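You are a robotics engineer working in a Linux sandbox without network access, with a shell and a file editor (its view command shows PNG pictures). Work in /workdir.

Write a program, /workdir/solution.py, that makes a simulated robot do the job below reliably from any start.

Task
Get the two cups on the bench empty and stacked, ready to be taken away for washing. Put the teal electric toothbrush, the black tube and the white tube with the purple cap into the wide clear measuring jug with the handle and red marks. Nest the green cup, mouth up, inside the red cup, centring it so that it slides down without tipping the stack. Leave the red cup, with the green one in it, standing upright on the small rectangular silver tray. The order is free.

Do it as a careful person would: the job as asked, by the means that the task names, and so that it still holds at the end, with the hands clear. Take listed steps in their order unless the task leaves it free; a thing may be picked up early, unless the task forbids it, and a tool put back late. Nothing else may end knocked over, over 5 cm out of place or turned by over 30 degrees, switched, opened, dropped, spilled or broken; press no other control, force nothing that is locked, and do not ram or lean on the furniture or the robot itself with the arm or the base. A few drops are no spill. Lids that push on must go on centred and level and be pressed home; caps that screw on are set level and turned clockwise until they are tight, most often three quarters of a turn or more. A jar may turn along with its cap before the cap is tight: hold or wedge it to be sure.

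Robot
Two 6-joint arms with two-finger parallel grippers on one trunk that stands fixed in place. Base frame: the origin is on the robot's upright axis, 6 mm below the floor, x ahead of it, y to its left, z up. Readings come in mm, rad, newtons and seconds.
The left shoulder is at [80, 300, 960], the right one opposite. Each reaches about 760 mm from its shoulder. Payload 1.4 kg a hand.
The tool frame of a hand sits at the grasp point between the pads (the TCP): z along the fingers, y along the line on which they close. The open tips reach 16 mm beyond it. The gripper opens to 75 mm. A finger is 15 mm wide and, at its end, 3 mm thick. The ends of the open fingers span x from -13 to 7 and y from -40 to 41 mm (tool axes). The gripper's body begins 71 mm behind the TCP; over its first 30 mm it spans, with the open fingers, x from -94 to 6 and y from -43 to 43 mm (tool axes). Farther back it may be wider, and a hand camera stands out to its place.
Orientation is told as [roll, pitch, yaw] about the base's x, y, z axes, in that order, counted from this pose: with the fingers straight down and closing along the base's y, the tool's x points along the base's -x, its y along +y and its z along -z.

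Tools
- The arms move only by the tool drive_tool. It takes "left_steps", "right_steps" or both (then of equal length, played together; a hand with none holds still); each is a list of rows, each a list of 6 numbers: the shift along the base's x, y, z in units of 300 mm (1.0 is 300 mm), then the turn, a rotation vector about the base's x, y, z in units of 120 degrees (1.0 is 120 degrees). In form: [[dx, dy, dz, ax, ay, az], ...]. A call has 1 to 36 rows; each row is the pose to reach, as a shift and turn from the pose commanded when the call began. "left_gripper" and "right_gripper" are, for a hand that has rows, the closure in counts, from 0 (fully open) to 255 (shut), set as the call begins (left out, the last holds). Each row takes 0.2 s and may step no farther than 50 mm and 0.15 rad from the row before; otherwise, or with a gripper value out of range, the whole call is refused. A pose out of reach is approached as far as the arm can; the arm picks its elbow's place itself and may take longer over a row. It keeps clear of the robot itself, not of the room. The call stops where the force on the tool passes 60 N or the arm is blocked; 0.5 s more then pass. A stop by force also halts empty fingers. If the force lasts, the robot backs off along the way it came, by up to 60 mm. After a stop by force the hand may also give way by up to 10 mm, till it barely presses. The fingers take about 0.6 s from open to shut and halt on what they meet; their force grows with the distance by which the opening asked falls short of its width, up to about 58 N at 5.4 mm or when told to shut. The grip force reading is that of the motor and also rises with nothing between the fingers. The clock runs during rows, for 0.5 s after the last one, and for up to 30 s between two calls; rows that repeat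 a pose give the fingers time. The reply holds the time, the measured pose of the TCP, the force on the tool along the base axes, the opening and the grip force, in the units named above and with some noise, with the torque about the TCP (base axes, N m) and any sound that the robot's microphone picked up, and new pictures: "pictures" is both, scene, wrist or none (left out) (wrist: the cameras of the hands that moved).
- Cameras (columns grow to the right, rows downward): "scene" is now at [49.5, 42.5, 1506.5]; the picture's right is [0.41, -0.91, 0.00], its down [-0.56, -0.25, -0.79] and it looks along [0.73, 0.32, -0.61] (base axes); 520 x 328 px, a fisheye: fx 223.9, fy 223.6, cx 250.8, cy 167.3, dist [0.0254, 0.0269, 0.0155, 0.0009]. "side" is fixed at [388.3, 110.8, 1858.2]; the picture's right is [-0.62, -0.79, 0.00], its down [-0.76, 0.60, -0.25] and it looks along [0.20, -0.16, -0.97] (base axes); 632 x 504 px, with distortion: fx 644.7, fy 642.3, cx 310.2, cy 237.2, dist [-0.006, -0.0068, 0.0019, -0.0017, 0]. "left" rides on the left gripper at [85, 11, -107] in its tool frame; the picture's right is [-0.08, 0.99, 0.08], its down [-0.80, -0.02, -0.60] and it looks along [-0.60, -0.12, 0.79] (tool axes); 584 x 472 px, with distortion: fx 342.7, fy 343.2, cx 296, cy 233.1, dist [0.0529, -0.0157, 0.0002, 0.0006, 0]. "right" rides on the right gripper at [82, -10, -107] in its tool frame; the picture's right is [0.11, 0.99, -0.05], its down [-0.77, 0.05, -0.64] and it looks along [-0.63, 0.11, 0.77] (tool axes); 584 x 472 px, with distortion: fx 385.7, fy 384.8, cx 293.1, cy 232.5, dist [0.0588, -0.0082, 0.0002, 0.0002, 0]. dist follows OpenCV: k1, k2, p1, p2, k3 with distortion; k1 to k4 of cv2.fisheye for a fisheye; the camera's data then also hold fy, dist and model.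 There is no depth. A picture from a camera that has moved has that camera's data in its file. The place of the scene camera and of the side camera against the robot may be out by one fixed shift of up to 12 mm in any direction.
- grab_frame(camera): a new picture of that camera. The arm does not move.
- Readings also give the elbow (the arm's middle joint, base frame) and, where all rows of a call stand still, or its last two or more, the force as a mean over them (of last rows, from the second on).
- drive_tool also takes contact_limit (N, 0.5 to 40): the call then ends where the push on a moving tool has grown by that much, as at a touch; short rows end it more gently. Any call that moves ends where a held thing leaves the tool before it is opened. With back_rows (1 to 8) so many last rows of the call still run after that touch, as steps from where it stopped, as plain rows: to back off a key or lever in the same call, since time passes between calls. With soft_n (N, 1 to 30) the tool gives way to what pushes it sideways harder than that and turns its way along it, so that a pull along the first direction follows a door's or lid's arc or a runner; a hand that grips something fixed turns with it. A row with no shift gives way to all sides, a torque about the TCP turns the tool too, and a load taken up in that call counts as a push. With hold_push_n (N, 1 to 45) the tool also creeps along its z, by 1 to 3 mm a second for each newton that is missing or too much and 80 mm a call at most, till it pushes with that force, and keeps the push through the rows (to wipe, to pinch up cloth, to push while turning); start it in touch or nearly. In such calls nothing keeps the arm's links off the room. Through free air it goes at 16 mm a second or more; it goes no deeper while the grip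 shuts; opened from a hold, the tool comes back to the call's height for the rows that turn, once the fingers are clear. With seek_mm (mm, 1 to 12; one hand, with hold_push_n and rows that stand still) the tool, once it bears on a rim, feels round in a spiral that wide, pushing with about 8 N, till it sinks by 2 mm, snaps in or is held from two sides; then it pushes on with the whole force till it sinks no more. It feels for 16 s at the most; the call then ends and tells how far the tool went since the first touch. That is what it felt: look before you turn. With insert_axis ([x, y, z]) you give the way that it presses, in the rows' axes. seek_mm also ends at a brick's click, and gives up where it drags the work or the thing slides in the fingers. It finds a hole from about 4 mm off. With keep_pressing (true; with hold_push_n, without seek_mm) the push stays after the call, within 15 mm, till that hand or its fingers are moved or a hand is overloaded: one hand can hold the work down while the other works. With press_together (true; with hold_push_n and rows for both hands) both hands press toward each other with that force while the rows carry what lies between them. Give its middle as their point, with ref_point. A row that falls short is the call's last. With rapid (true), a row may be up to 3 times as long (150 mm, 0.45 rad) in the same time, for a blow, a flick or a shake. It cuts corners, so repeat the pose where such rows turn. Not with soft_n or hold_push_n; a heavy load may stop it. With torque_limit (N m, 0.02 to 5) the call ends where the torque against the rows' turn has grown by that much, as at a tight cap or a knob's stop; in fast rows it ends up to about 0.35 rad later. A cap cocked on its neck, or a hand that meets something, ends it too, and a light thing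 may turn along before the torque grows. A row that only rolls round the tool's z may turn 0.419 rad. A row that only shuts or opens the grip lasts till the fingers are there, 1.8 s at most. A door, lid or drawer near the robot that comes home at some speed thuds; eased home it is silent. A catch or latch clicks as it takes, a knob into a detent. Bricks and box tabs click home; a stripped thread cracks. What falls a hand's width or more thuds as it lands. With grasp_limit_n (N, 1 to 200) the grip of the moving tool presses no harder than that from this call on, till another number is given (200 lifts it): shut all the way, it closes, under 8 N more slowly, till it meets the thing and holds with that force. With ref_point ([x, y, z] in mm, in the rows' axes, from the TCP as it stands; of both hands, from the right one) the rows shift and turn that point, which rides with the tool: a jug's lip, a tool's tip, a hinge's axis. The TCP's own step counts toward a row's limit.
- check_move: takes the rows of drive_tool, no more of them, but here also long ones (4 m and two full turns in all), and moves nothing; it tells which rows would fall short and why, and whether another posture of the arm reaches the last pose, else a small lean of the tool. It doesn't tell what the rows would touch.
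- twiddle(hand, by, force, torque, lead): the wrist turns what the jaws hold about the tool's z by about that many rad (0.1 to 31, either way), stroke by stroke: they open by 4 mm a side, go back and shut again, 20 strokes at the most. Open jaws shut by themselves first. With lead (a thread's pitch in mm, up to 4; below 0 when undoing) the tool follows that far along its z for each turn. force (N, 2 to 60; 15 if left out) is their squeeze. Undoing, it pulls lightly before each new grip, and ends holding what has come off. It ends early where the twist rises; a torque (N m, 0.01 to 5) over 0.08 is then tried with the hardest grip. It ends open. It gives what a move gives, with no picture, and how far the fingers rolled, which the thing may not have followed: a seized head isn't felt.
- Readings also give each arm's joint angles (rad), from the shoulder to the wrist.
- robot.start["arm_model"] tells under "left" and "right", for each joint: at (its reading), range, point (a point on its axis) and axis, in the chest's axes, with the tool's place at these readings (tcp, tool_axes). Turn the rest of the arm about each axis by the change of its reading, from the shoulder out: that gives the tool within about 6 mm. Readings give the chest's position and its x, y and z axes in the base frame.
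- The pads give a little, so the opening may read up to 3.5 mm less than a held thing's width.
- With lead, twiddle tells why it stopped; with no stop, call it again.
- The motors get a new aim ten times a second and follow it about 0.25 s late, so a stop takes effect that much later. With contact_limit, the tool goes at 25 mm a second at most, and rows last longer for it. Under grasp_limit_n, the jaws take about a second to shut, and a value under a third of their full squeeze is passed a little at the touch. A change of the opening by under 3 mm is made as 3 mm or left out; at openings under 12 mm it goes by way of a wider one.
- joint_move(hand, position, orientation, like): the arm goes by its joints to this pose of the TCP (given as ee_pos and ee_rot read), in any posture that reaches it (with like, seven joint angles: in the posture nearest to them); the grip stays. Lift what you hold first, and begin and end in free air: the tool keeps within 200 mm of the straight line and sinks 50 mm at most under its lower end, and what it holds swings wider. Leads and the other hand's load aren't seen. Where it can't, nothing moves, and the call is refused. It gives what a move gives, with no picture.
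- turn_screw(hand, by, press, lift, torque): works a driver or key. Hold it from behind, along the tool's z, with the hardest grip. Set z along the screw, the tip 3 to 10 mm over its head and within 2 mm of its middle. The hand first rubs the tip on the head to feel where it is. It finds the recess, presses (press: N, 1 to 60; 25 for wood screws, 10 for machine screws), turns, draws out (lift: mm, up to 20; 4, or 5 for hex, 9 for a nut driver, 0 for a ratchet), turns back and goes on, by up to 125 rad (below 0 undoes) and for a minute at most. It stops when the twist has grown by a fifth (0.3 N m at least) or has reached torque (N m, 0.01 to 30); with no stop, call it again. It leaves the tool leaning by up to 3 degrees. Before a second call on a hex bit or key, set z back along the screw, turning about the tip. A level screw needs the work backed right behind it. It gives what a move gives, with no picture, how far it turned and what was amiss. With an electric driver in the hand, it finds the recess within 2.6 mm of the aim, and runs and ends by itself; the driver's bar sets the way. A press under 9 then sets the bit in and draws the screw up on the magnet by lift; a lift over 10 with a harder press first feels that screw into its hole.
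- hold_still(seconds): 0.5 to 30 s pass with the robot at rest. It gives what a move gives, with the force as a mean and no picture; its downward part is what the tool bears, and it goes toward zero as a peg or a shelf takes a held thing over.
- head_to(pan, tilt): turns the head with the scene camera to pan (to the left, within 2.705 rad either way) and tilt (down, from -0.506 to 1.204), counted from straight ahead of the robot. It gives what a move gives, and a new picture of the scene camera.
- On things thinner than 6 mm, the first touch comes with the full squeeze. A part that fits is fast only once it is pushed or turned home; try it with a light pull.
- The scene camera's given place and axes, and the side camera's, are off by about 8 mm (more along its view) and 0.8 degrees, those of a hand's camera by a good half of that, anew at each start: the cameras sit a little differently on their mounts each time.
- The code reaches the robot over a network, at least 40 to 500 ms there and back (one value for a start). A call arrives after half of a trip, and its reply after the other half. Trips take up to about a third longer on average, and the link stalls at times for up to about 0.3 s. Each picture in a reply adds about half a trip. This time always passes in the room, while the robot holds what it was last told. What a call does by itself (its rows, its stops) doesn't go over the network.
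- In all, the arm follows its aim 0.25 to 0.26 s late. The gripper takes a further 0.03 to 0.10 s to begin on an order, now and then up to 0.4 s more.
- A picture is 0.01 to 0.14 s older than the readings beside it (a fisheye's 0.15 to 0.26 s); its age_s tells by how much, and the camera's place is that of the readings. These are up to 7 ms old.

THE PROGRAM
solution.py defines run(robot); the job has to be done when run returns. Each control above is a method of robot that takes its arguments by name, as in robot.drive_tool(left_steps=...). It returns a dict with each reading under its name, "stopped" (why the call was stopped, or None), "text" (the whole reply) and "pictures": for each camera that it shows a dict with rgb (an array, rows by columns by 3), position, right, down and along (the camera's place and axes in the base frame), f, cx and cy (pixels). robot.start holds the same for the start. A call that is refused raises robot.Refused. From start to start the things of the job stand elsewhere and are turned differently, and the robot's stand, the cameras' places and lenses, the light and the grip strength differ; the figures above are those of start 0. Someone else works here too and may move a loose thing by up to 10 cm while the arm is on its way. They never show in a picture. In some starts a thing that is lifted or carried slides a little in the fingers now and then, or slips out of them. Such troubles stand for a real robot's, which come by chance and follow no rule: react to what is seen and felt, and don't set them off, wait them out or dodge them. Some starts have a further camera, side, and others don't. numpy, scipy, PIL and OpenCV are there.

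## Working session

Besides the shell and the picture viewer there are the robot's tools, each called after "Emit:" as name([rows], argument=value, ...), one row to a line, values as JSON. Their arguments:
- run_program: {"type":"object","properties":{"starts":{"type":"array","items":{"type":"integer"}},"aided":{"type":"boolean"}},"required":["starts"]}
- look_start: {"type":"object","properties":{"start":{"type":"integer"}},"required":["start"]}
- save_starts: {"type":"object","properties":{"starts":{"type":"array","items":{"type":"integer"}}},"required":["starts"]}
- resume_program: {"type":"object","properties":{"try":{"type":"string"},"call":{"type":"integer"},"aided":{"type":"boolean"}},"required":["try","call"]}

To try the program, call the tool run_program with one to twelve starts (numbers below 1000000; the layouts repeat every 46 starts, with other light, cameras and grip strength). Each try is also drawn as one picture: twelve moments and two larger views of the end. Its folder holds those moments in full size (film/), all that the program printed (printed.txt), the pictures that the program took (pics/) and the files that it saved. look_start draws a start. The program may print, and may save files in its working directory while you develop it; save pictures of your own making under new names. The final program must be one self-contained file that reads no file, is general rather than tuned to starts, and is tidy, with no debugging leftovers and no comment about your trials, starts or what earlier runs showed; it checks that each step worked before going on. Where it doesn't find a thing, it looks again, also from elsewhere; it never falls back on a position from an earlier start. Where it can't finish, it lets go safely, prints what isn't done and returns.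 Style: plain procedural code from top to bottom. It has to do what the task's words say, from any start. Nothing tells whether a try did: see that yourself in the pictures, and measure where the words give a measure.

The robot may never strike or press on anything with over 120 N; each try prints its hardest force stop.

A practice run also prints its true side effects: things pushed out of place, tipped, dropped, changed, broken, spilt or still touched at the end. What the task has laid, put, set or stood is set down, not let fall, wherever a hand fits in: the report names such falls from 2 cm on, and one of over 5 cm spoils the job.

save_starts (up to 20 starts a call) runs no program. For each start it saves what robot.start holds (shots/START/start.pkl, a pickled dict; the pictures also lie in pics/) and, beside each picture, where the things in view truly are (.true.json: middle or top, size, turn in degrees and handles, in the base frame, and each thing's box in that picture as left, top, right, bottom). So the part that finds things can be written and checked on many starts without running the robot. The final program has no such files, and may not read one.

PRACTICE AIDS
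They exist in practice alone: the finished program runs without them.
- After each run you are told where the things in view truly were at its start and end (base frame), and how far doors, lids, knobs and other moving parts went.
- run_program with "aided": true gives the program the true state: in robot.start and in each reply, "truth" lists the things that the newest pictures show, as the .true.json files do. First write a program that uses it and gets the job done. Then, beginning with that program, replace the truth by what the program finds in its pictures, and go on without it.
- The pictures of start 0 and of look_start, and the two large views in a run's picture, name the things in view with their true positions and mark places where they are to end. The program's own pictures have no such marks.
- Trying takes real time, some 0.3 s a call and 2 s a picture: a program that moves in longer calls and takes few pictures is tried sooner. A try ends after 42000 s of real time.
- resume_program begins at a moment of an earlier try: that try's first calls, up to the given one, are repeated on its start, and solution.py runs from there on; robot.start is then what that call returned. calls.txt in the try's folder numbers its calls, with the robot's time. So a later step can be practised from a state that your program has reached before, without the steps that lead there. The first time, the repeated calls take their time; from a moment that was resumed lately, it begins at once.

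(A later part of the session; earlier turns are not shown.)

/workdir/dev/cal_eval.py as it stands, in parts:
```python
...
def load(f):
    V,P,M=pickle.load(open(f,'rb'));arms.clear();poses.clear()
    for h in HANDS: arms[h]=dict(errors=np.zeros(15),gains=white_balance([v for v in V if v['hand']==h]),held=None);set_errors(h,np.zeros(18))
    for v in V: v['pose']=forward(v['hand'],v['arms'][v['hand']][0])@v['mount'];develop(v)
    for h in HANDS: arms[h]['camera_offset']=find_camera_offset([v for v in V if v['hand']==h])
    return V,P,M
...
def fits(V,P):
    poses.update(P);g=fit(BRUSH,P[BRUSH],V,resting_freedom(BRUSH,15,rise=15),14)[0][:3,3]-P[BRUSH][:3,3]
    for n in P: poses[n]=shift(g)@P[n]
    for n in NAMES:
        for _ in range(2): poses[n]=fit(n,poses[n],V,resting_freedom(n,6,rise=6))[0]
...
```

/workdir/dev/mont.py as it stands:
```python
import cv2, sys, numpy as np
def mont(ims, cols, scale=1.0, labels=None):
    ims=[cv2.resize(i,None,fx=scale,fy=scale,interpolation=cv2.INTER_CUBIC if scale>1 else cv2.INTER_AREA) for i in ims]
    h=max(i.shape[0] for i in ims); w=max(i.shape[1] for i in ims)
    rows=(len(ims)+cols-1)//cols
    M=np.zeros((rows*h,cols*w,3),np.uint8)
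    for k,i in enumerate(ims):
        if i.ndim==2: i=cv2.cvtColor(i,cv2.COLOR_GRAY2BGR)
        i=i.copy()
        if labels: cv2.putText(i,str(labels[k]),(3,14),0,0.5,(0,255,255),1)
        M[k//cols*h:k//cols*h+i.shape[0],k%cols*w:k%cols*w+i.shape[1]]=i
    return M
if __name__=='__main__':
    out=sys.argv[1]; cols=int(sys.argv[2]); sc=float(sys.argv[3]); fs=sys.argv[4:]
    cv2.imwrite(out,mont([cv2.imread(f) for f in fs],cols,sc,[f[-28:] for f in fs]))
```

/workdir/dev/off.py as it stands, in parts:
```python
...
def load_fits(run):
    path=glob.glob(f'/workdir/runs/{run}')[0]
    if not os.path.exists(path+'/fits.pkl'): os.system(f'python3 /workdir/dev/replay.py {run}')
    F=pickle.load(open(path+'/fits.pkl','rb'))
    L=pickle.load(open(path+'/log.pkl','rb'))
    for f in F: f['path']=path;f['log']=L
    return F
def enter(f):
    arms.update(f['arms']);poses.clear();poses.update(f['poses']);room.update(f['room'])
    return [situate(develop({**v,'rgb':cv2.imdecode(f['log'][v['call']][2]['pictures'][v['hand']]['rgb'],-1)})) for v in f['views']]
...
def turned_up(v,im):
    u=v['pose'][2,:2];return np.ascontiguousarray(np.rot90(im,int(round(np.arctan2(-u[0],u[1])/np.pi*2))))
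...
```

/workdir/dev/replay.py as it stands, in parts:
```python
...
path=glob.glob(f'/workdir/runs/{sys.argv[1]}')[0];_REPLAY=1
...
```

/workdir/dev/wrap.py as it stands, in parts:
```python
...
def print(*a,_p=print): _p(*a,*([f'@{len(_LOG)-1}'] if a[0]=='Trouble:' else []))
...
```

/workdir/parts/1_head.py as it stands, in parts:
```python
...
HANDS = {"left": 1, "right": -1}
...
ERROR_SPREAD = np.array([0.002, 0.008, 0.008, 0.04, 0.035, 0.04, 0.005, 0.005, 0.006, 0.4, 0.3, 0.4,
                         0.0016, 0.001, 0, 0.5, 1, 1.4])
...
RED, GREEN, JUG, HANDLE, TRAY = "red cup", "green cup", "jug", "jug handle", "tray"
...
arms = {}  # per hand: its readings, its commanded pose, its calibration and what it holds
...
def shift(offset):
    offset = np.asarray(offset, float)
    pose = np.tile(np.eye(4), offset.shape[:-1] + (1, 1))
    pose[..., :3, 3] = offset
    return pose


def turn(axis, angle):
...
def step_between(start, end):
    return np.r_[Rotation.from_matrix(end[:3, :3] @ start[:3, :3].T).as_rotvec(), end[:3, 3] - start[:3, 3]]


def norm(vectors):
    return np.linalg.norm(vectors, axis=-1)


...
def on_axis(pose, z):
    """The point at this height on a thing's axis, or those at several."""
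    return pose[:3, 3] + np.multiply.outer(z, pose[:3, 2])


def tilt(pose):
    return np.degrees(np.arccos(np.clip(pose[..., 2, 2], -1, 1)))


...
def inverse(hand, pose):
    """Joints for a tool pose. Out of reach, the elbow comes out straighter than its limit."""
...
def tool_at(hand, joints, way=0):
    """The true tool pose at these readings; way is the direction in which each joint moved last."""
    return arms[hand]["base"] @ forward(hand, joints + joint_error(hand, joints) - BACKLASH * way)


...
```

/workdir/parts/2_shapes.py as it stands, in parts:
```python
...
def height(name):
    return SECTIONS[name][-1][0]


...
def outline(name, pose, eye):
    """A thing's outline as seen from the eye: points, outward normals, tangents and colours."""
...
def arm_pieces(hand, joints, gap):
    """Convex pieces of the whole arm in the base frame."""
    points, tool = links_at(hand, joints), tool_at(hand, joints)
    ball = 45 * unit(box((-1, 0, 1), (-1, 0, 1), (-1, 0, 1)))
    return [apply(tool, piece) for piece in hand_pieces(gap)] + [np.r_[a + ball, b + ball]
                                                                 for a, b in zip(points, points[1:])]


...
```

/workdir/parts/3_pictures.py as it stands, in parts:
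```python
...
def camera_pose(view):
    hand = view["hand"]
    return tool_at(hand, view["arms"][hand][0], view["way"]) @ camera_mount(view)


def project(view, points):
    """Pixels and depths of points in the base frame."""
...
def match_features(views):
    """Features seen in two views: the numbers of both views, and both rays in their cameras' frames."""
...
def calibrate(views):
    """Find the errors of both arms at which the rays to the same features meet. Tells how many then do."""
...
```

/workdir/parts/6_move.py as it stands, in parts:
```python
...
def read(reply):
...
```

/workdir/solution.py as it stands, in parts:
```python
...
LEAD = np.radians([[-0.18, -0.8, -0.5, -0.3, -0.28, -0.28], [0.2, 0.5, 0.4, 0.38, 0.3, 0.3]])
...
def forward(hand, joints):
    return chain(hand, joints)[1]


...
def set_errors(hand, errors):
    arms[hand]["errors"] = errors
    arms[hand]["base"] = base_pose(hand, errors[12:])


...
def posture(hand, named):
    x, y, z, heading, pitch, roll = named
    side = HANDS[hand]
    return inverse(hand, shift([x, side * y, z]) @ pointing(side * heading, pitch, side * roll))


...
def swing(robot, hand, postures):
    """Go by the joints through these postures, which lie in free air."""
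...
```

View /tmp/a.png

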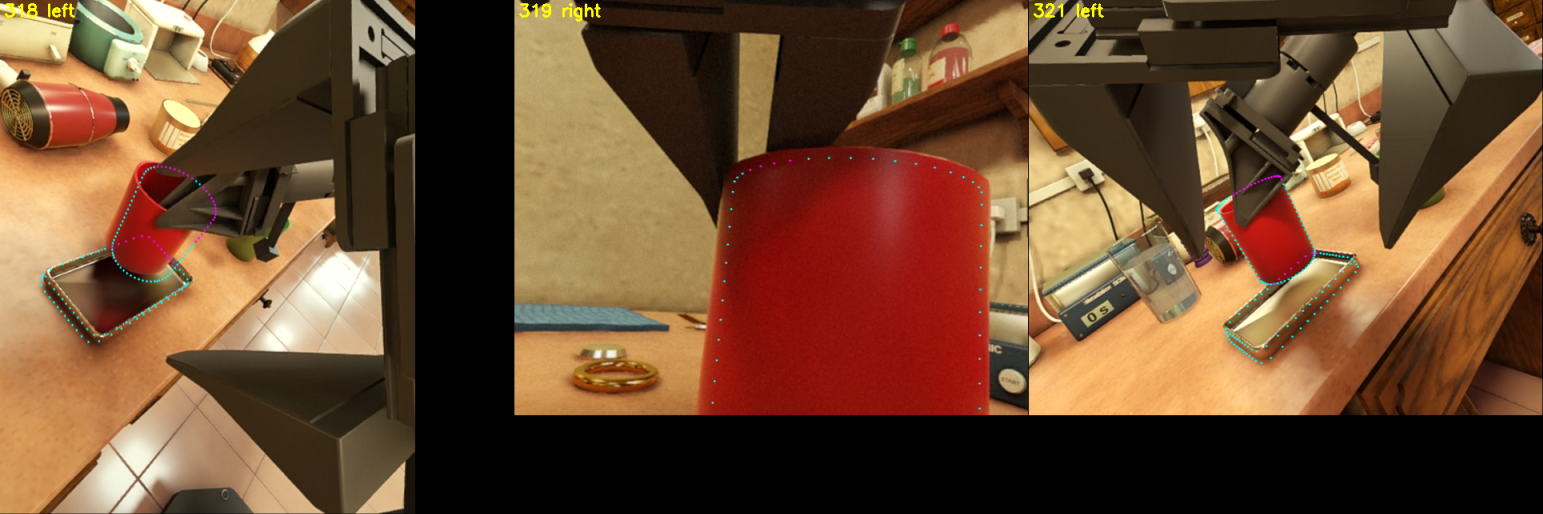

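```bash
cd /workdir && grep -h "calibrate\|survey" runs/030_*/trace.txt | cut -c1-80 | paste - -; cat > dev/recal.py <<'E'
exec(open('/workdir/dev/off.py').read())
F=load_fits(sys.argv[1]);np.set_printoptions(precision=1)
V=enter(F[0]);S=enter([f for f in F if len(f['views'])>=18][0])
E0={h:arms[h]['errors'].copy() for h in HANDS}
for h in HANDS: print(h,E0[h]/(ERROR_SPREAD+1e-9),arms[h]['camera_offset'])
fi,se,_,_=match_features(S);M=np.zeros((18,18),int);np.add.at(M,(fi,se),1);print((M+M.T).sum(1),'LL',M[:9,:9].sum(),'LR',M[:9,9:].sum(),'RR',M[9:,9:].sum())
seen={v['call'] for v in S};X=[]
for f in F:
    if len(f['views'])==3 and any(v['call'] not in seen for v in f['views']) and len(X)<36:
        for v in enter(f): X.append({k:x for k,x in v.items() if k not in('colours','edges','depth')});seen.add(v['call'])
calibrate(S+X)
for h in HANDS: print(h,arms[h]['errors']/(ERROR_SPREAD+1e-9))
for v in X: d=step_between(v['pose'],camera_pose(v));print(v['call'],v['hand'],np.degrees(v['arms'][v['hand']][0]).round(),np.degrees(d[:3]),d[3:])
E
python3 dev/recal.py 030_start35
```

```text
50 [9] calibrate 3576	50 [29] survey bench 807.3 gauge [-1.2 -0.8 -2.9]
50 [9] calibrate 2715	50 [32] survey bench 824.3 gauge [ 0.6  0.7 -2.5]
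50 [9] calibrate 2214	50 [31] survey bench 815.8 gauge [-0.3  0.6 -5.9]
50 [9] calibrate 1823	50 [32] survey bench 825.1 gauge [-0.1 -1.6 -2.3]
50 [9] calibrate 2775	50 [31] survey bench 810.2 gauge [ 1.2 -1.5 -3.6]
50 [9] calibrate 3203	50 [30] survey bench 813.3 gauge [-0.3  0.6 -4. ]
50 [9] calibrate 2839	50 [32] survey bench 825.2 gauge [-1.1  0.1 -3.2]
50 [10] calibrate 2293	50 [30] survey bench 818.1 gauge [-0.8  1.1 -2.9]
50 [9] calibrate 2442	50 [29] survey bench 810.3 gauge [ 0.3  1.7 -4.7]
50 [9] calibrate 3019	50 [29] survey bench 825.7 gauge [ 0.4  0.9 -0.4]
left [ 0.   0.4  0.8 -1.1 -0.7 -0.3  0.9  0.3 -0.9 -0.6  0.8  0.4  0.1 -0.4  0.   0.6 -0.8  0. ] [ 0.  -2.5 -2.2]
right [ 0.   0.  -0.2 -2.5 -0.6  0.  -0.5 -1.7  0.5 -1.8 -0.3 -0.8 -0.2  0.4  0.  -0.6  0.8 -0. ] [-8.8 -1.1  9.2]
[631 529 238 275 414 600 590 256 165 585 553 183 378 445 834 407 344 175] LL 1184 LR 1330 RR 1287
left [ 0.   0.5  0.9 -1.2 -0.7 -0.4  0.7  0.2 -0.3 -1.1 -0.2  2.3  0.5 -1.5  0.   0.9 -1.4 -0.1]
right [ 0.   0.1  0.8 -2.7 -0.6  0.1 -0.6 -1.6  0.2 -3.1  0.2  1.8 -0.4  1.4  0.  -0.9  1.4  0.1]
56 left [-29.  43.  43.  54.  20. 100.] [-0.  -0.2 -0. ] [-0.3 -1.  -0.7]
57 right [10. 23. 98. 15.  5.  3.] [ 0.1 -0.2 -0.1] [0.5 0.9 0.1]
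59 left [-47.  28.  69.  45.  -9.  26.] [-0.  -0.2 -0. ] [-0.2 -1.3 -1.2]
72 left [-49.  25.  75.  40. -15.  62.] [-0.  -0.2 -0. ] [-0.3 -1.  -1.2]
73 right [  1.  37.  74.  37. -35. -39.] [ 0.  -0.1 -0.1] [0.1 1.6 0.3]
76 left [-49.  14. 108.   5.   4. -77.] [ 0.1 -0.2  0. ] [ 0.3 -1.4 -0.7]
105 left [-21.  41.  58.  41.  39. 108.] [-0.  -0.2 -0. ] [-0.3 -1.  -0.6]
106 right [20. 33. 68. 53. 35. 42.] [ 0.1 -0.2 -0.1] [ 1.1  0.3 -0.2]
109 left [-37.   1. 110.  25.  12.   7.] [ 0.  -0.2  0. ] [-0.1 -1.5 -0.9]
128 left [-22.  33.  53.  41.  36.  89.] [-0.  -0.2 -0. ] [-0.4 -1.3 -0.5]
129 right [-9. 20. 74. 29. -1. -2.] [ 0.1 -0.2 -0. ] [1.1 0.7 0.4]
132 left [-34.  11.  87.  28.  41. -50.] [ 0.  -0.2  0. ] [-0.3 -1.7 -0.5]
155 left [-13.   3. 102.  40.  46. -36.] [ 0.1 -0.2  0. ] [-0.  -1.5 -0.6]
156 right [  8.  16. 125. -39. -39.  -4.] [ 0.  -0.1  0. ] [-0.8  1.3  1.1]
159 left [ -7.  39.  45.  77.  61. -98.] [ 0.1 -0.2 -0. ] [-0.1 -1.3 -0.5]
175 left [ -7.  14.  85.  16.  52. 113.] [-0.  -0.2 -0. ] [-0.3 -1.2 -0.3]
176 right [ 3. 15. 89. -2. 36.  3.] [ 0.1 -0.2  0. ] [0.7 0.3 0.9]
178 left [-45.   4.  80.  31.  -5.  97.] [-0.  -0.2 -0.1] [-0.3 -1.2 -0.9]
199 left [-13.  43.  65.  22.  44.  96.] [-0.  -0.2 -0. ] [-0.2 -1.1 -0.4]
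200 right [ 26.  30.  94. -17.  31.   7.] [ 0.1 -0.2 -0. ] [0.4 0.5 0.9]
202 left [-32.  18.  64.  50.  -6. 107.] [-0.  -0.2 -0.1] [-0.3 -0.8 -0.8]
217 left [-45.  -5.  81.  39.  -4.  97.] [-0.  -0.2 -0.1] [-0.3 -1.3 -0.9]
218 right [-24.  30.  56.  31. -59. -20.] [ 0.1 -0.1 -0. ] [0.6 1.2 1. ]
221 left [-32.   0.  77.  44.  46. -84.] [ 0.1 -0.2  0. ] [-0.3 -1.7 -0.5]
249 left [-24.  48.  45.  51.  19.  60.] [-0.  -0.2 -0. ] [-0.2 -1.2 -0.7]
250 right [12. 34. 89. -2. -4. -0.] [ 0.1 -0.1 -0. ] [0.4 1.  0.7]
253 left [ -19.   50.   48.   42.   41. -109.] [ 0.1 -0.2 -0. ] [ 0.2 -1.2 -0.5]
267 left [-26.  47.  42.  55.  28. 110.] [-0.  -0.2 -0. ] [-0.3 -0.9 -0.7]
268 right [  9.  23. 101.   4.  15.  10.] [ 0.1 -0.2 -0.1] [0.5 0.6 0.3]
271 left [-47.  -5.  76.  63. -17.  96.] [-0.  -0.2 -0.1] [-0.4 -1.  -1.1]
299 left [-45.  22.  82.  29.  -9. 104.] [-0.  -0.2 -0.1] [-0.2 -0.8 -1. ]
300 right [ -1.  14. 116.  -3. -35. -21.] [ 0.1 -0.1 -0. ] [-0.3  1.5  0.5]
302 left [-37.   1. 113.  22.  12.   7.] [ 0.  -0.2  0. ] [-0.1 -1.5 -0.9]
318 left [ -1.  12.  85.  51.  17. 112.] [-0.  -0.2 -0. ] [-0.3 -0.7 -0.8]
319 right [ 37.  61.  42.  17. -13.  -7.] [ 0.  -0.1 -0. ] [0.4 1.6 0.4]
321 left [-18. -10. 121.  31.  -3.  34.] [ 0.  -0.2 -0. ] [ 0.1 -1.1 -1.1]
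```

```bash
cd /workdir; cat > /tmp/t.py <<'E'
exec(open('/workdir/dev/off.py').read())
F=load_fits('030_start35');L=F[0]['log']
print(L[317][2]['text'])
np.set_printoptions(precision=1)
f0=[f for f in F if f['call']==312 and f['name']==RED][0];enter(f0);hold=arms['right']['hold']
for i in list(range(309,346))+[484,485,491]:
    r=L[i][2]
    if 'right_ee_pos' not in r or 'right_steps' not in L[i][1]: continue
    p=shift(r['right_ee_pos']);p[:3,:3]=Rotation.from_euler('xyz',r['right_ee_rot']).as_matrix()*[-1,1,-1];q=inverse('right',p)
    t=[t for t in r.get('truth') or [] if t['name']=='red cup']
    c=tool_at('right',q)@np.linalg.inv(hold)
    print(i,np.degrees(q),np.degrees(r['right_joint angles']),t and (on_axis(c,47.5)-t[0]['centre'],round(np.degrees(np.arctan2(c[1,0],c[0,0]))-t[0]['yaw'],1),t[0]['tilt']),round(tilt(c),1))
E
python3 /tmp/t.py | sed 's/array//g; s/np.float64//g'
```

```text
t: 812.3
left_ee_pos: [528.5, 282.5, 1044.5]
left_ee_rot: [0.611, -0.035, -2.065]
left_ft_force: [-0.9, -0.9, -0.6]
left_mean force: [-1.3, -0.49, -0.72]
left_moment: [0.02, 0.03, 0.06]
left_finger_gap: 75.0
left_grip_force: 0.1
left_joint angles: [0.019, 0.216, 0.0, 1.485, 0.894, 1.279, -1.951]
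left_elbow: [137.2, 299.1, 1218.0]
right_ee_pos: [593.5, 134.9, 935.5]
right_ee_rot: [-0.002, -1.064, 0.901]
right_ft_force: [-5.1, -4.0, -1.5]
right_mean force: [-6.77, -5.22, -1.72]
right_moment: [0.07, 0.0, 0.0]
right_finger_gap: 9.8
right_grip_force: 31.9
right_joint angles: [0.637, 1.065, 0.0, 0.731, 0.295, 1.342, -0.129]
right_elbow: [262.1, -151.1, 1088.0]
right joints allow a turn about the tool's z of: [2.094, -1.92]
chest position: [-0.0, 0.1, 960.1]
chest axes: [[1.0, 0.0, 0.0], [0.0, 1.0, 0.0], [0.0, 0.0, 1.0]]
head pan, tilt: [-0.384, 0.932]
309 [  4.   27.2 109.5 -11.3 -30.9 -18.4] [  4.   27.2   0.  109.5 -11.4  59.2 -18.4] (([ 1.4,  1.2, -1.5]), (-68.8), 1) 0.0
310 [  4.   23.9 106.8  -6.3 -30.7 -18.4] [  4.1  23.9   0.  106.8  -6.2  59.3 -18.4] (([ 1.7,  1.5, -0.5]), (-68.9), 1) 0.9
316 [ 29.1  39.7  79.3   1.7 -17.  -10. ] [ 29.   39.8   0.   79.4   1.6  72.9 -10.1] (([1.3, 3. , 0. ]), (-69.4), 1) 0.7
317 [ 36.5  61.1  41.7  17.1 -13.1  -7.5] [36.5 61.   0.  41.9 16.9 76.9 -7.4] (([-15.5,  10.1,   6.8]), (-67.6), 1) 0.8
322 [37.7 60.8 43.  15.6 -7.3 -3.9] [37.7 61.   0.  42.5 15.9 82.7 -4. ] (([-15.8,   9.8,   6.3]), (-68.1), 1) 1.1
323 [37.6 61.1 44.8 13.6 -7.4 -3.9] [37.6 61.1  0.  44.8 13.5 82.6 -3.9] (([-14. ,   8.8,   6.5]), (-68.1), 1) 1.1
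324 [37.7 61.1 44.9 13.4 -7.3 -4.2] [37.7 61.1  0.  45.  13.4 82.6 -4.2] (([-13.5,   9.7,   5.7]), (-68.0), 1) 0.9
327 [37.7 61.1 45.6 12.5 -7.4 -4.3] [37.7 61.1  0.  45.5 12.6 82.5 -4.3] (([-13.1,   8.2,   5.1]), (-67.8), 1) 1.1
328 [37.7 61.  45.7 12.4 -7.5 -4.2] [37.7 61.1  0.  45.5 12.6 82.5 -4.2] (([-13.1,   8.4,   5.3]), (-67.8), 1) 1.2
329 [37.7 61.  45.7 12.4 -7.5 -4.3] [37.7 61.1  0.  45.5 12.6 82.5 -4.2] (([-12.9,   8.1,   5.3]), (-67.8), 1) 1.2
330 [37.7 61.1 44.9 13.6 -7.3 -4.2] [37.7 61.2  0.  44.7 13.7 82.6 -4.2] (([-14.1,   8.8,   6.1]), (-67.9), 1) 0.8
331 [37.5 61.3 45.2 12.6 -7.5 -4.2] [37.5 61.2  0.  45.3 12.5 82.5 -4.2] (([-12.3,   7.3,   5.7]), (-69.0), 1) 1.2
332 [37.8 61.1 45.3 13.  -7.3 -4.2] [37.8 61.2  0.  45.1 13.1 82.7 -4.2] (([-13.9,   8.9,   6.4]), (-67.9), 1) 1.0
333 [37.7 61.2 44.8 13.5 -7.4 -4.2] [37.7 61.3  0.  44.9 13.4 82.6 -4.2] (([-13.7,   7.9,   6.5]), (-67.9), 1) 0.8
336 [37.7 61.2 46.3 10.6 -7.3 -4.2] [37.7 61.3  0.  46.1 10.8 82.6 -4.2] (([-13.3,   8. ,   4.5]), (-68.9), 2) 2.0
337 [37.6 61.3 46.4 10.3 -7.5 -4.2] [37.6 61.4  0.  46.3 10.3 82.5 -4.2] (([-13. ,   7.5,   3.8]), (-68.9), 3) 2.2
338 [37.8 61.4 46.4 10.  -7.4 -4.3] [37.7 61.4  0.  46.3 10.1 82.6 -4.3] (([-13.8,   8.4,   4.6]), (-68.8), 3) 2.3
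339 [37.5 61.5 46.5  9.8 -7.6 -4.4] [37.5 61.5  0.  46.5  9.8 82.4 -4.4] (([-12.6,   6.2,   4. ]), (-68.8), 3) 2.4
340 [37.7 61.3 47.2  8.8 -7.5 -4.4] [37.7 61.4  0.  47.1  8.9 82.5 -4.4] (([-13.7,   7.9,   3.6]), (-68.7), 4) 2.8
341 [37.7 61.6 46.3  9.7 -7.4 -4.3] [37.7 61.8  0.  45.9 10.  82.6 -4.3] (([-14.6,   7.9,   4. ]), (-68.8), 3) 2.5
342 [37.6 61.3 47.4  8.7 -7.4 -4.4] [37.7 61.4  0.  47.3  8.6 82.6 -4.3] (([-13.2,   6.9,   2.8]), (-68.8), 4) 2.8
345 [37.8 61.2 42.2 16.8 -7.7 -3.9] [37.8 61.2  0.  42.2 16.8 82.3 -3.9] (([-14.5,   6.4,   7.5]), (-68.7), 2) 1.1
484 [ 20.2  45.9  68.1  19.3 -21.7 -15.4] [ 20.2  46.    0.   68.   19.3  68.4 -15.4] (([-9.3, -3.5,  4.2]), (-74.2), 3) 9.9
485 [  4.3  24.  102.3  10.  -30.2 -22.7] [  4.3  24.    0.  102.2  10.   59.7 -22.7] (([-6.1, -4.8,  1.4]), (-74.3), 3) 9.2
491 [  5.9  23.6 103.    6.5 -15.2 -12.1] [  5.9  23.7   0.  103.    6.4  74.8 -12. ] (([-7.8, -1.2,  2.6]), (-74.5), 3) 10.9
```

```bash
cd /workdir && cat > /tmp/t.py <<'E'
exec(open('/workdir/dev/off.py').read())
F=load_fits('030_start35');ims=[]
f0=[f for f in F if f['call']==312 and f['name']==RED][0];V0=enter(f0);hold=arms['right']['hold']
f=[f for f in F if f['call']==321 and f['name']==RED][0];V=enter(f)
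for v in [V0[1]]+V:
    im=v['rgb'][...,::-1].copy()
    T=tool_at('right',v['arms']['right'][0])
    if v['hand']=='left':
        for p in arm_pieces('right',*v['arms']['right'])[:10]:
            cv2.polylines(im,[cv2.convexHull(np.int32(project(v,p)[0]))],True,(0,255,255),1)
    for q in project(v,outline(RED,T@np.linalg.inv(hold),v['pose'][:3,3])[0])[0]: cv2.circle(im,np.int32(q),1,(255,255,0),-1)
    for q in project(v,np.array([[631,350,832],[636,430,833.]]))[0]: cv2.circle(im,np.int32(q),4,(255,0,0),-1)
    im=turned_up(v,im);b=np.zeros((584,584,3),np.uint8);b[:im.shape[0],:im.shape[1]]=im;ims.append(b)
cv2.imwrite('/tmp/a.png',mont(ims,2))
E
python3 /tmp/t.py
```

```text
(no output)
```

View /tmp/a.png

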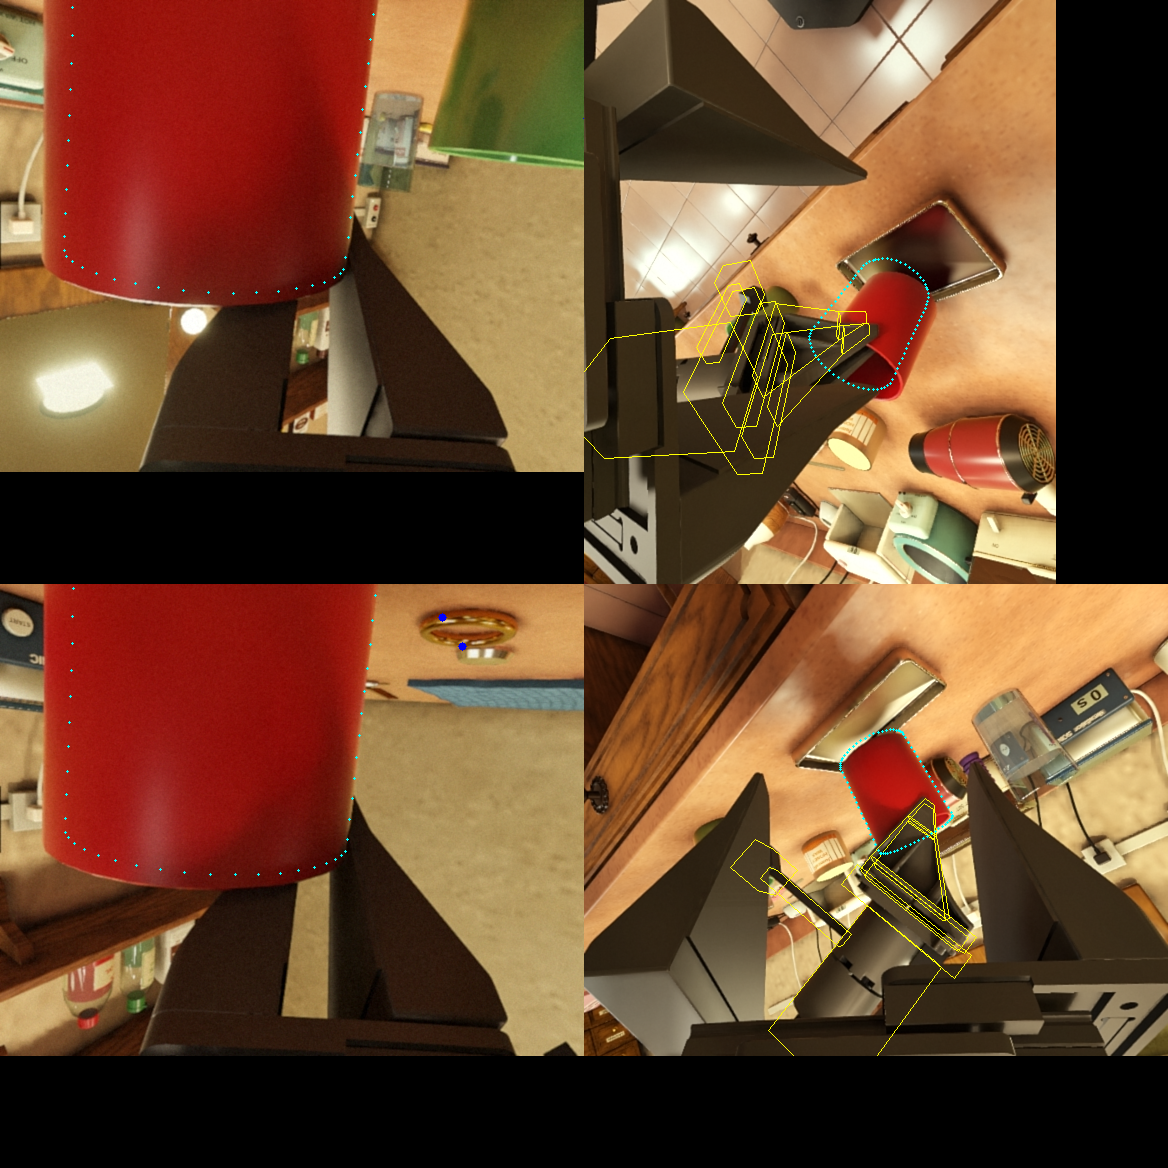

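```bash
cd /workdir && cat > dev/helderr.py <<'E'
exec(open('/workdir/dev/off.py').read())
np.set_printoptions(precision=0);R=[]
for r in sorted(glob.glob('runs/0[23]*')):
    if not os.path.exists(r+'/fits.pkl') or r[5:8] in('021','022','023','024','025','026','027','028'): continue
    for f in pickle.load(open(r+'/fits.pkl','rb')):
        n=f['name']
        for h,a in f['arms'].items():
            if a['held']==n and n in f['truth'] and f['g'] is not None:
                e=on_axis(f['pose'],height(n)/2)-f['truth'][n]['centre']-f['g'];q=a['joints'];s=HANDS[h]
                e=turn('z',-q[0])[:3,:3]@e*[1,-s,1];R.append((r[5:],f['call'],h,n[:5],np.degrees(q)*[-s,1,1,1,-s,-s],e,a['way'][0]*-s,np.degrees(a['errors'][3:6])))
last=None
for x in R:
    k=(x[0],x[3],round(x[4][0]/6))
    if k!=last and (x[4][0]>27 or norm(x[5])>8 or x[0]=='030_start35'): print(*x[:6],round(x[6]),x[7]);last=k
E
python3 dev/helderr.py | sed 's/\. / /g; s/\.\]/]/g; s/  */ /g'
```

```text
020_start11 86 right white [13 33 68 18 -2 5] [ 5 -2 -18] 1 [ 1 1 -3]
020_start11 137 right tooth [ 41 24 92 -21 24 6] [-0 1 -0] -1 [ 1 1 -3]
020_start11 183 right black [36 50 44 2 37 8] [-0 4 3] -1 [ 1 1 -3]
020_start11 306 left green [ 30 33 79 25 -8 -17] [ 1 -2 3] 1 [ 3 1 -1]
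020_start12 86 right white [10 15 81 29 20 25] [ 7 -6 -0] 1 [-6 2 -3]
020_start12 119 right tooth [ 32 23 91 -12 -1 3] [ 1 -0 -1] -1 [-6 2 -3]
020_start12 164 left black [30 34 63 -1 14 1] [ 3 -2 2] -1 [ 4 0 -2]
020_start12 171 left black [ 46 34 81 -15 44 9] [-0 1 1] 1 [ 4 0 -2]
020_start12 213 right black [ 34 28 97 -23 35 7] [-1 2 -1] -1 [-6 2 -3]
020_start12 332 left green [ 32 26 88 17 -9 -15] [2 1 1] 1 [ 4 0 -2]
020_start13 118 right tooth [ 31 20 95 -16 23 1] [ 0 1 -2] -1 [-4 1 3]
020_start13 162 right black [21 47 47 4 29 0] [-6 1 5] -1 [-4 1 3]
020_start13 210 right red c [14 57 49 19 11 6] [-5 -2 7] -1 [-4 1 3]
020_start13 217 right red c [40 59 41 23 12 7] [-2 0 6] 1 [-4 1 3]
020_start13 262 left green [33 46 58 31 10 17] [ 1 -3 2] -1 [1 1 1]
020_start14 70 right white [ -2 18 96 32 -34 -38] [4 6 7] 1 [ 0 2 -1]
020_start14 83 right white [14 21 77 20 3 2] [ 8 -2 3] 1 [ 0 2 -1]
020_start14 128 right tooth [ 42 17 102 -22 40 6] [ 1 -3 -0] -1 [ 0 2 -1]
020_start14 273 left green [ 35 34 81 22 -10 -15] [-1 -5 2] 1 [-1 3 3]
020_start15 163 right black [34 45 52 1 33 3] [ 0 -2 2] -1 [-2 -2 1]
020_start15 258 left green [ 34 36 74 25 -12 -15] [ 1 -1 5] 1 [1 1 3]
020_start16 109 right white [11 24 63 38 9 10] [ 6 -2 -5] 1 [-2 1 -3]
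020_start16 144 right tooth [ 37 28 83 -15 -4 3] [ 2 0 -3] 0 [-2 1 -3]
020_start16 205 right black [ 28 42 57 -24 71 -13] [ 2 -4 -5] 1 [-2 1 -3]
020_start18 70 right white [30 46 52 34 -7 -9] [4 1 5] 1 [ 2 -3 -0]
020_start18 93 right white [16 36 72 25 4 1] [ 8 -2 -1] -1 [ 2 -3 -0]
020_start18 120 right tooth [ 39 30 81 -19 1 0] [ 2 -0 -0] 0 [ 2 -3 -0]
020_start18 174 left black [40 43 42 8 -3 1] [ 2 -1 1] 1 [ 1 -1 1]
020_start18 180 left black [39 43 44 6 -7 2] [ 3 -1 -0] -1 [ 1 -1 1]
020_start19 70 right white [ 17 27 83 29 -11 -9] [6 0 5] 1 [-3 -2 -3]
020_start19 118 right tooth [ 42 15 103 -19 43 8] [ 2 -4 1] -1 [-3 -2 -3]
020_start19 164 right black [34 46 45 17 51 15] [-1 0 1] -1 [-3 -2 -3]
020_start19 270 left green [34 27 97 2 5 11] [ 2 -1 4] -1 [-0 -0 2]
020_start22 93 right white [ 4 40 69 12 -1 2] [ 1 0 13] 0 [ 3 -0 -1]
020_start22 117 right tooth [ 43 19 97 -22 35 5] [ 2 -2 -1] -1 [ 3 -0 -1]
020_start22 167 right black [37 49 43 -0 33 4] [0 1 1] -1 [ 3 -0 -1]
020_start22 261 left green [29 29 93 4 10 11] [ 1 -1 2] -1 [-1 2 1]
020_start9 93 right white [16 46 53 34 -8 -6] [ 2 -1 -12] 0 [ 2 -1 -2]
020_start9 118 right tooth [ 46 20 95 -20 39 7] [ 2 -2 -1] -1 [ 2 -1 -2]
020_start9 169 right black [40 48 46 2 46 8] [ 0 1 -1] -1 [ 2 -1 -2]
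020_start9 265 left green [29 26 93 17 11 21] [ 2 -0 2] -1 [ 2 -1 4]
029_start10 129 right tooth [ 40 18 97 -18 39 7] [0 1 2] -1 [-1 1 -2]
029_start10 372 left red c [47 53 55 10 -9 -7] [-2 1 5] 1 [ 1 -1 -2]
029_start11 71 right white [29 45 53 67 47 75] [ 3 -6 -2] -1 [ 0 1 -3]
029_start11 95 right white [12 53 45 31 4 8] [ 2 2 21] -1 [ 0 1 -3]
029_start11 119 right tooth [ 40 24 91 -20 24 6] [1 1 3] -1 [ 0 1 -3]
029_start11 171 right black [36 50 45 2 37 8] [-1 3 4] -1 [ 0 1 -3]
029_start11 277 left green [ 30 33 79 25 -8 -16] [-3 -2 5] 1 [ 3 1 -1]
029_start12 139 right tooth [ 33 22 91 -13 -1 3] [2 4 1] -1 [-6 2 -2]
029_start12 182 right black [ 19 48 54 -7 -31 3] [-6 8 2] 0 [-6 2 -2]
029_start12 191 right black [ 11 21 86 -13 65 1] [ 4 -5 -6] -1 [-6 2 -2]
029_start12 197 right black [ 7 16 93 -12 49 3] [ 8 -6 -10] -1 [-6 2 -2]
029_start12 309 left green [ 32 27 88 16 -9 -16] [2 2 2] 1 [ 4 0 -2]
029_start21 93 right white [ 5 57 40 35 28 18] [-2 2 8] -1 [-2 -0 4]
029_start21 267 left green [ 36 34 79 21 -12 -17] [1 1 4] 1 [ 2 -1 -1]
029_start23 119 right tooth [ 42 29 82 -16 2 -0] [0 3 2] -1 [1 0 1]
029_start23 173 left black [38 23 95 -4 35 19] [-3 1 2] 1 [1 1 4]
029_start23 209 right black [ 45 31 99 -40 43 0] [-1 2 4] -1 [1 0 1]
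029_start24 93 right white [-5 37 70 33 2 -0] [ 6 -1 -7] 1 [-0 -0 1]
029_start24 118 right tooth [ 40 12 102 -11 39 7] [-0 -1 2] -1 [-0 -0 1]
029_start24 220 right red c [41 47 60 25 16 14] [-0 -0 2] 1 [-0 -0 1]
029_start24 261 left green [ 40 38 70 30 -7 -14] [ 0 -2 2] 1 [2 2 1]
029_start25 72 right white [31 41 58 71 44 79] [-0 3 3] -1 [ 1 -0 1]
029_start25 120 right tooth [ 42 19 93 -13 25 5] [-1 1 3] -1 [ 1 -0 1]
029_start25 166 right black [ 28 29 84 -25 13 0] [-2 4 2] -1 [ 1 -0 1]
029_start25 281 left red c [ 44 52 51 27 -14 -15] [-4 -1 3] 1 [ 1 1 -1]
029_start25 330 left green [ 31 25 101 1 17 15] [-1 0 3] -1 [ 1 1 -1]
029_start26 70 right white [43 43 59 58 51 69] [3 4 7] -1 [ 0 1 -3]
029_start26 92 right white [12 54 48 22 0 4] [-1 1 16] 1 [ 0 1 -3]
029_start26 119 right tooth [ 42 28 88 -21 1 3] [1 2 2] -1 [ 0 1 -3]
029_start26 167 right black [ 35 51 54 -21 20 1] [-0 1 4] -1 [ 0 1 -3]
030_start29 69 right white [43 27 83 16 8 9] [1 0 3] -1 [4 2 0]
030_start29 117 right tooth [ 46 24 90 -22 5 1] [ 1 -1 1] -1 [4 2 0]
030_start29 163 right black [ 39 48 56 -23 23 -2] [ 1 -1 1] -1 [4 2 0]
030_start30 270 left red c [46 46 71 5 7 1] [-3 -0 3] -1 [-4 1 -1]
030_start30 284 left red c [ 18 64 35 27 -10 -9] [-7 0 8] 1 [-4 1 -1]
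030_start30 316 left red c [46 45 70 11 4 -0] [-2 -1 3] 1 [-4 1 -1]
030_start30 320 left red c [45 47 68 13 -1 -4] [-3 0 3] -1 [-4 1 -1]
030_start30 360 left red c [ 15 60 47 11 -14 -10] [-2 -1 8] -1 [-4 1 -1]
030_start30 406 left green [ 40 35 100 -21 17 2] [-2 0 4] -1 [-4 1 -1]
030_start30 421 left green [ 16 57 38 21 -11 -10] [-6 -1 9] 1 [-4 1 -1]
030_start34 126 right tooth [ 32 15 98 -11 37 14] [-1 -2 3] -1 [ 1 2 -5]
030_start34 310 right black [27 50 44 1 40 11] [-2 -0 2] -1 [ 1 2 -5]
030_start34 366 right red c [31 49 64 6 11 15] [-2 -0 3] 1 [ 1 2 -5]
030_start34 469 left green [38 45 73 4 11 8] [-1 3 5] -1 [-1 1 -2]
030_start35 68 right white [ 9 33 84 18 4 3] [ 3 -3 -0] 0 [-6 -1 0]
030_start35 76 right white [ 1 37 74 37 -35 -39] [ 1 -1 2] -1 [-6 -1 0]
030_start35 122 right white [16 40 60 53 33 40] [-1 -3 -0] -1 [-6 -1 0]
030_start35 132 right white [-9 20 74 29 -1 -2] [ 2 -1 3] -1 [-6 -1 0]
030_start35 170 right tooth [ 13 17 100 -15 -34 -3] [ 1 -1 -1] 1 [-6 -1 0]
030_start35 178 right tooth [ 3 15 89 -2 36 3] [-0 -4 0] -1 [-6 -1 0]
030_start35 212 right black [22 40 55 12 27 5] [-4 4 5] -1 [-6 -1 0]
030_start35 221 right black [-24 30 55 31 -59 -20] [-3 -3 -2] 1 [-6 -1 0]
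030_start35 262 right red c [12 47 70 3 -3 -0] [-3 -1 4] 1 [-6 -1 0]
030_start35 271 right red c [ 9 23 101 4 15 10] [-1 -2 0] -1 [-6 -1 0]
030_start35 284 right red c [ 9 24 103 2 15 9] [-1 -1 1] 0 [-6 -1 0]
030_start35 312 right red c [ 4 24 107 -6 -31 -18] [-1 -3 -0] 1 [-6 -1 0]
030_start35 321 right red c [ 37 61 42 17 -13 -7] [-6 13 8] 1 [-6 -1 0]
030_start35 490 right red c [ 4 24 102 10 -30 -23] [-2 -3 -1] -1 [-6 -1 0]
```

```bash
cd /workdir && cat > /tmp/t.py <<'E'
exec(open('/workdir/dev/off.py').read())
F=load_fits('030_start35')
f0=[f for f in F if f['call']==312 and f['name']==RED][0];enter(f0)
src=''.join(open(f).read() for f in sorted(glob.glob('/workdir/parts/*.py')))
src+=f'''

import pickle
def run(robot):
    E={ {h:arms[h]['errors'].tolist() for h in HANDS} }
    for hand in HANDS:
        arms[hand] = dict(way=np.zeros(6),push=np.zeros(6),lead=LEAD,held=None)
        set_errors(hand,np.array(E[hand]))
    read(robot.start)
    for hand, arm in arms.items():
        arm.update(goal=arm["joints"], aim=forward(hand, arm["joints"]))
    log=[]
    def go(q):
        swing(robot,'right',[np.radians(q)])
        r=robot.hold_still(seconds=0.5);log.append((q,arms['right']['way'],{{k:v for k,v in r.items() if k!='pictures'}}))
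    robot.grab_frame(camera='right')
    swing(robot,'left',[posture('left',(365,380,1085,0,25,0))])
    robot.grab_frame(camera='right')
    A=np.array([29,40,79,2,-17,-10.]);B=np.array([37,60,42,17,-13,-7.])
    for h in (37,45,33):
        for s in (1,.85,.7,.5,.25,0,.5,1):
            q=A+(B-A)*s;q[0]=h;go(q)
    for h in (37,25,12):
        for q in ([48,40,32],[44,48,28],[38,60,22],[27,80,13],[12,102,6],[48,40,32]):
            go([h,*q,-13,-7])
    pickle.dump(log,open('probe.pkl','wb'))
'''
open('/workdir/solution.py','w').write(src)
E
python3 /tmp/t.py; sed -n 316,319p runs/030_start35/calls.txt | cut -c1-120
```

```text
316 806.1 s drive_tool
317 812.3 s drive_tool
318 812.4 s grab_frame
319 812.7 s grab_frame
```

Emit:
resume_program(try="runs/030_start35", call=317, aided=true)

```text
start 35: the program ran to its end; ended at 992 s after 88 calls; force stops 0; side effects: red cup is still touched; picture: runs/031_start35/film.png
truly, at the start (base frame, mm): electric toothbrush middle [547.0, -86.0, 935.0], turned 105.0 degrees; measuring jug middle [583.0, -395.0, 899.0], turned -147.0 degrees; face wash tube middle [662.0, -123.0, 927.0], turned 85.0 degrees; hair gel tube middle [593.0, -219.0, 889.0], turned 5.0 degrees; rinse mug middle [547.0, -86.0, 869.0], turned 105.0 degrees; red cup middle [662.0, -123.0, 874.0], turned 85.0 degrees; jewellery tray middle [602.0, 132.0, 835.0], turned 84.0 degrees; gold bangle middle [631.0, 350.0, 832.0], turned 86.0 degrees; silver locket middle [636.0, 430.0, 833.0], turned 86.0 degrees; wide middle drawer middle [575.0, -153.0, 723.0], slid to 38.7 (shut 0.0, open 240.0); toothbrush head middle [554.0, -84.0, 1032.0], turned to 0.0 degrees (shut 0.0, open 360.0); lipstick cap middle [701.0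, -269.0, 878.0], turned -63.0 degrees; lipstick middle [701.0, -269.0, 860.0], turned -63.0 degrees; polish drawer middle [646.0, 346.0, 705.0], slid to 0.0 (shut 0.0, open 240.0); brush drawer middle [603.0, 349.0, 555.0], slid to 43.8 (shut 0.0, open 240.0); eye pencil middle [569.0, 285.0, 523.0], turned -96.0 degrees
truly, at the end (base frame, mm): electric toothbrush middle [583.0, -362.0, 934.0], turned 26.0 degrees; measuring jug middle [583.0, -395.0, 899.0], turned -147.0 degrees; face wash tube middle [578.0, -408.0, 926.0], turned 119.0 degrees; hair gel tube middle [615.0, -389.0, 893.0], turned 82.0 degrees; rinse mug middle [547.0, -86.0, 869.0], turned 105.0 degrees; red cup middle [700.0, -170.0, 1025.0], turned 24.0 degrees; jewellery tray middle [602.0, 132.0, 835.0], turned 84.0 degrees; lipstick cap middle [701.0, -269.0, 878.0], turned -63.0 degrees; wax tin middle [786.0, -170.0, 860.0], turned -110.0 degrees; lipstick middle [701.0, -269.0, 860.0], turned -63.0 degrees; toothbrush head middle [586.0, -369.0, 1031.0], turned to 0.0 degrees (shut 0.0, open 360.0); hair dryer middle [876.0, 14.0, 863.0], turned -94.0 degrees; hair dryer switch middle [895.0, 45.0, 874.0], turned to -0.0 degrees (shut 0.0, open 50.0); wax heat dial middle [952.0, -232.0, 867.0], turned to 0.0 degrees (shut 0.0, open 140.0); red nail tips middle [819.0, -384.0, 840.0], turned -72.0 degrees; wide middle drawer middle [575.0, -153.0, 723.0], slid to 38.7 (shut 0.0, open 240.0)
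truly, parts that move: wide middle drawer slides from 0 (shut) to 240 (open) mm: 38.7 at the start, 38.7 to 38.7 on the way, 38.7 at the end; toothbrush head turns from 0 (shut) to 360 (open) degrees: 0 at the start, 0 to 0 on the way, 0 at the end; polish drawer slides from 0 (shut) to 240 (open) mm: 0 at the start, 0 to 0 on the way, 0 at the end; brush drawer slides from 0 (shut) to 240 (open) mm: 43.8 at the start, 43.8 to 43.8 on the way, 43.8 at the end; roller drawer slides from 0 (shut) to 240 (open) mm: 31.7 at the start, 31.7 to 31.7 on the way, 31.7 at the end; hair dryer switch turns from 0 (shut) to 50 (open) degrees: -0 at the start, -0 to -0 on the way, -0 at the end; wax heat dial turns from 0 (shut) to 140 (open) degrees: 0 at the start, 0 to 0 on the way, 0 at the end
```

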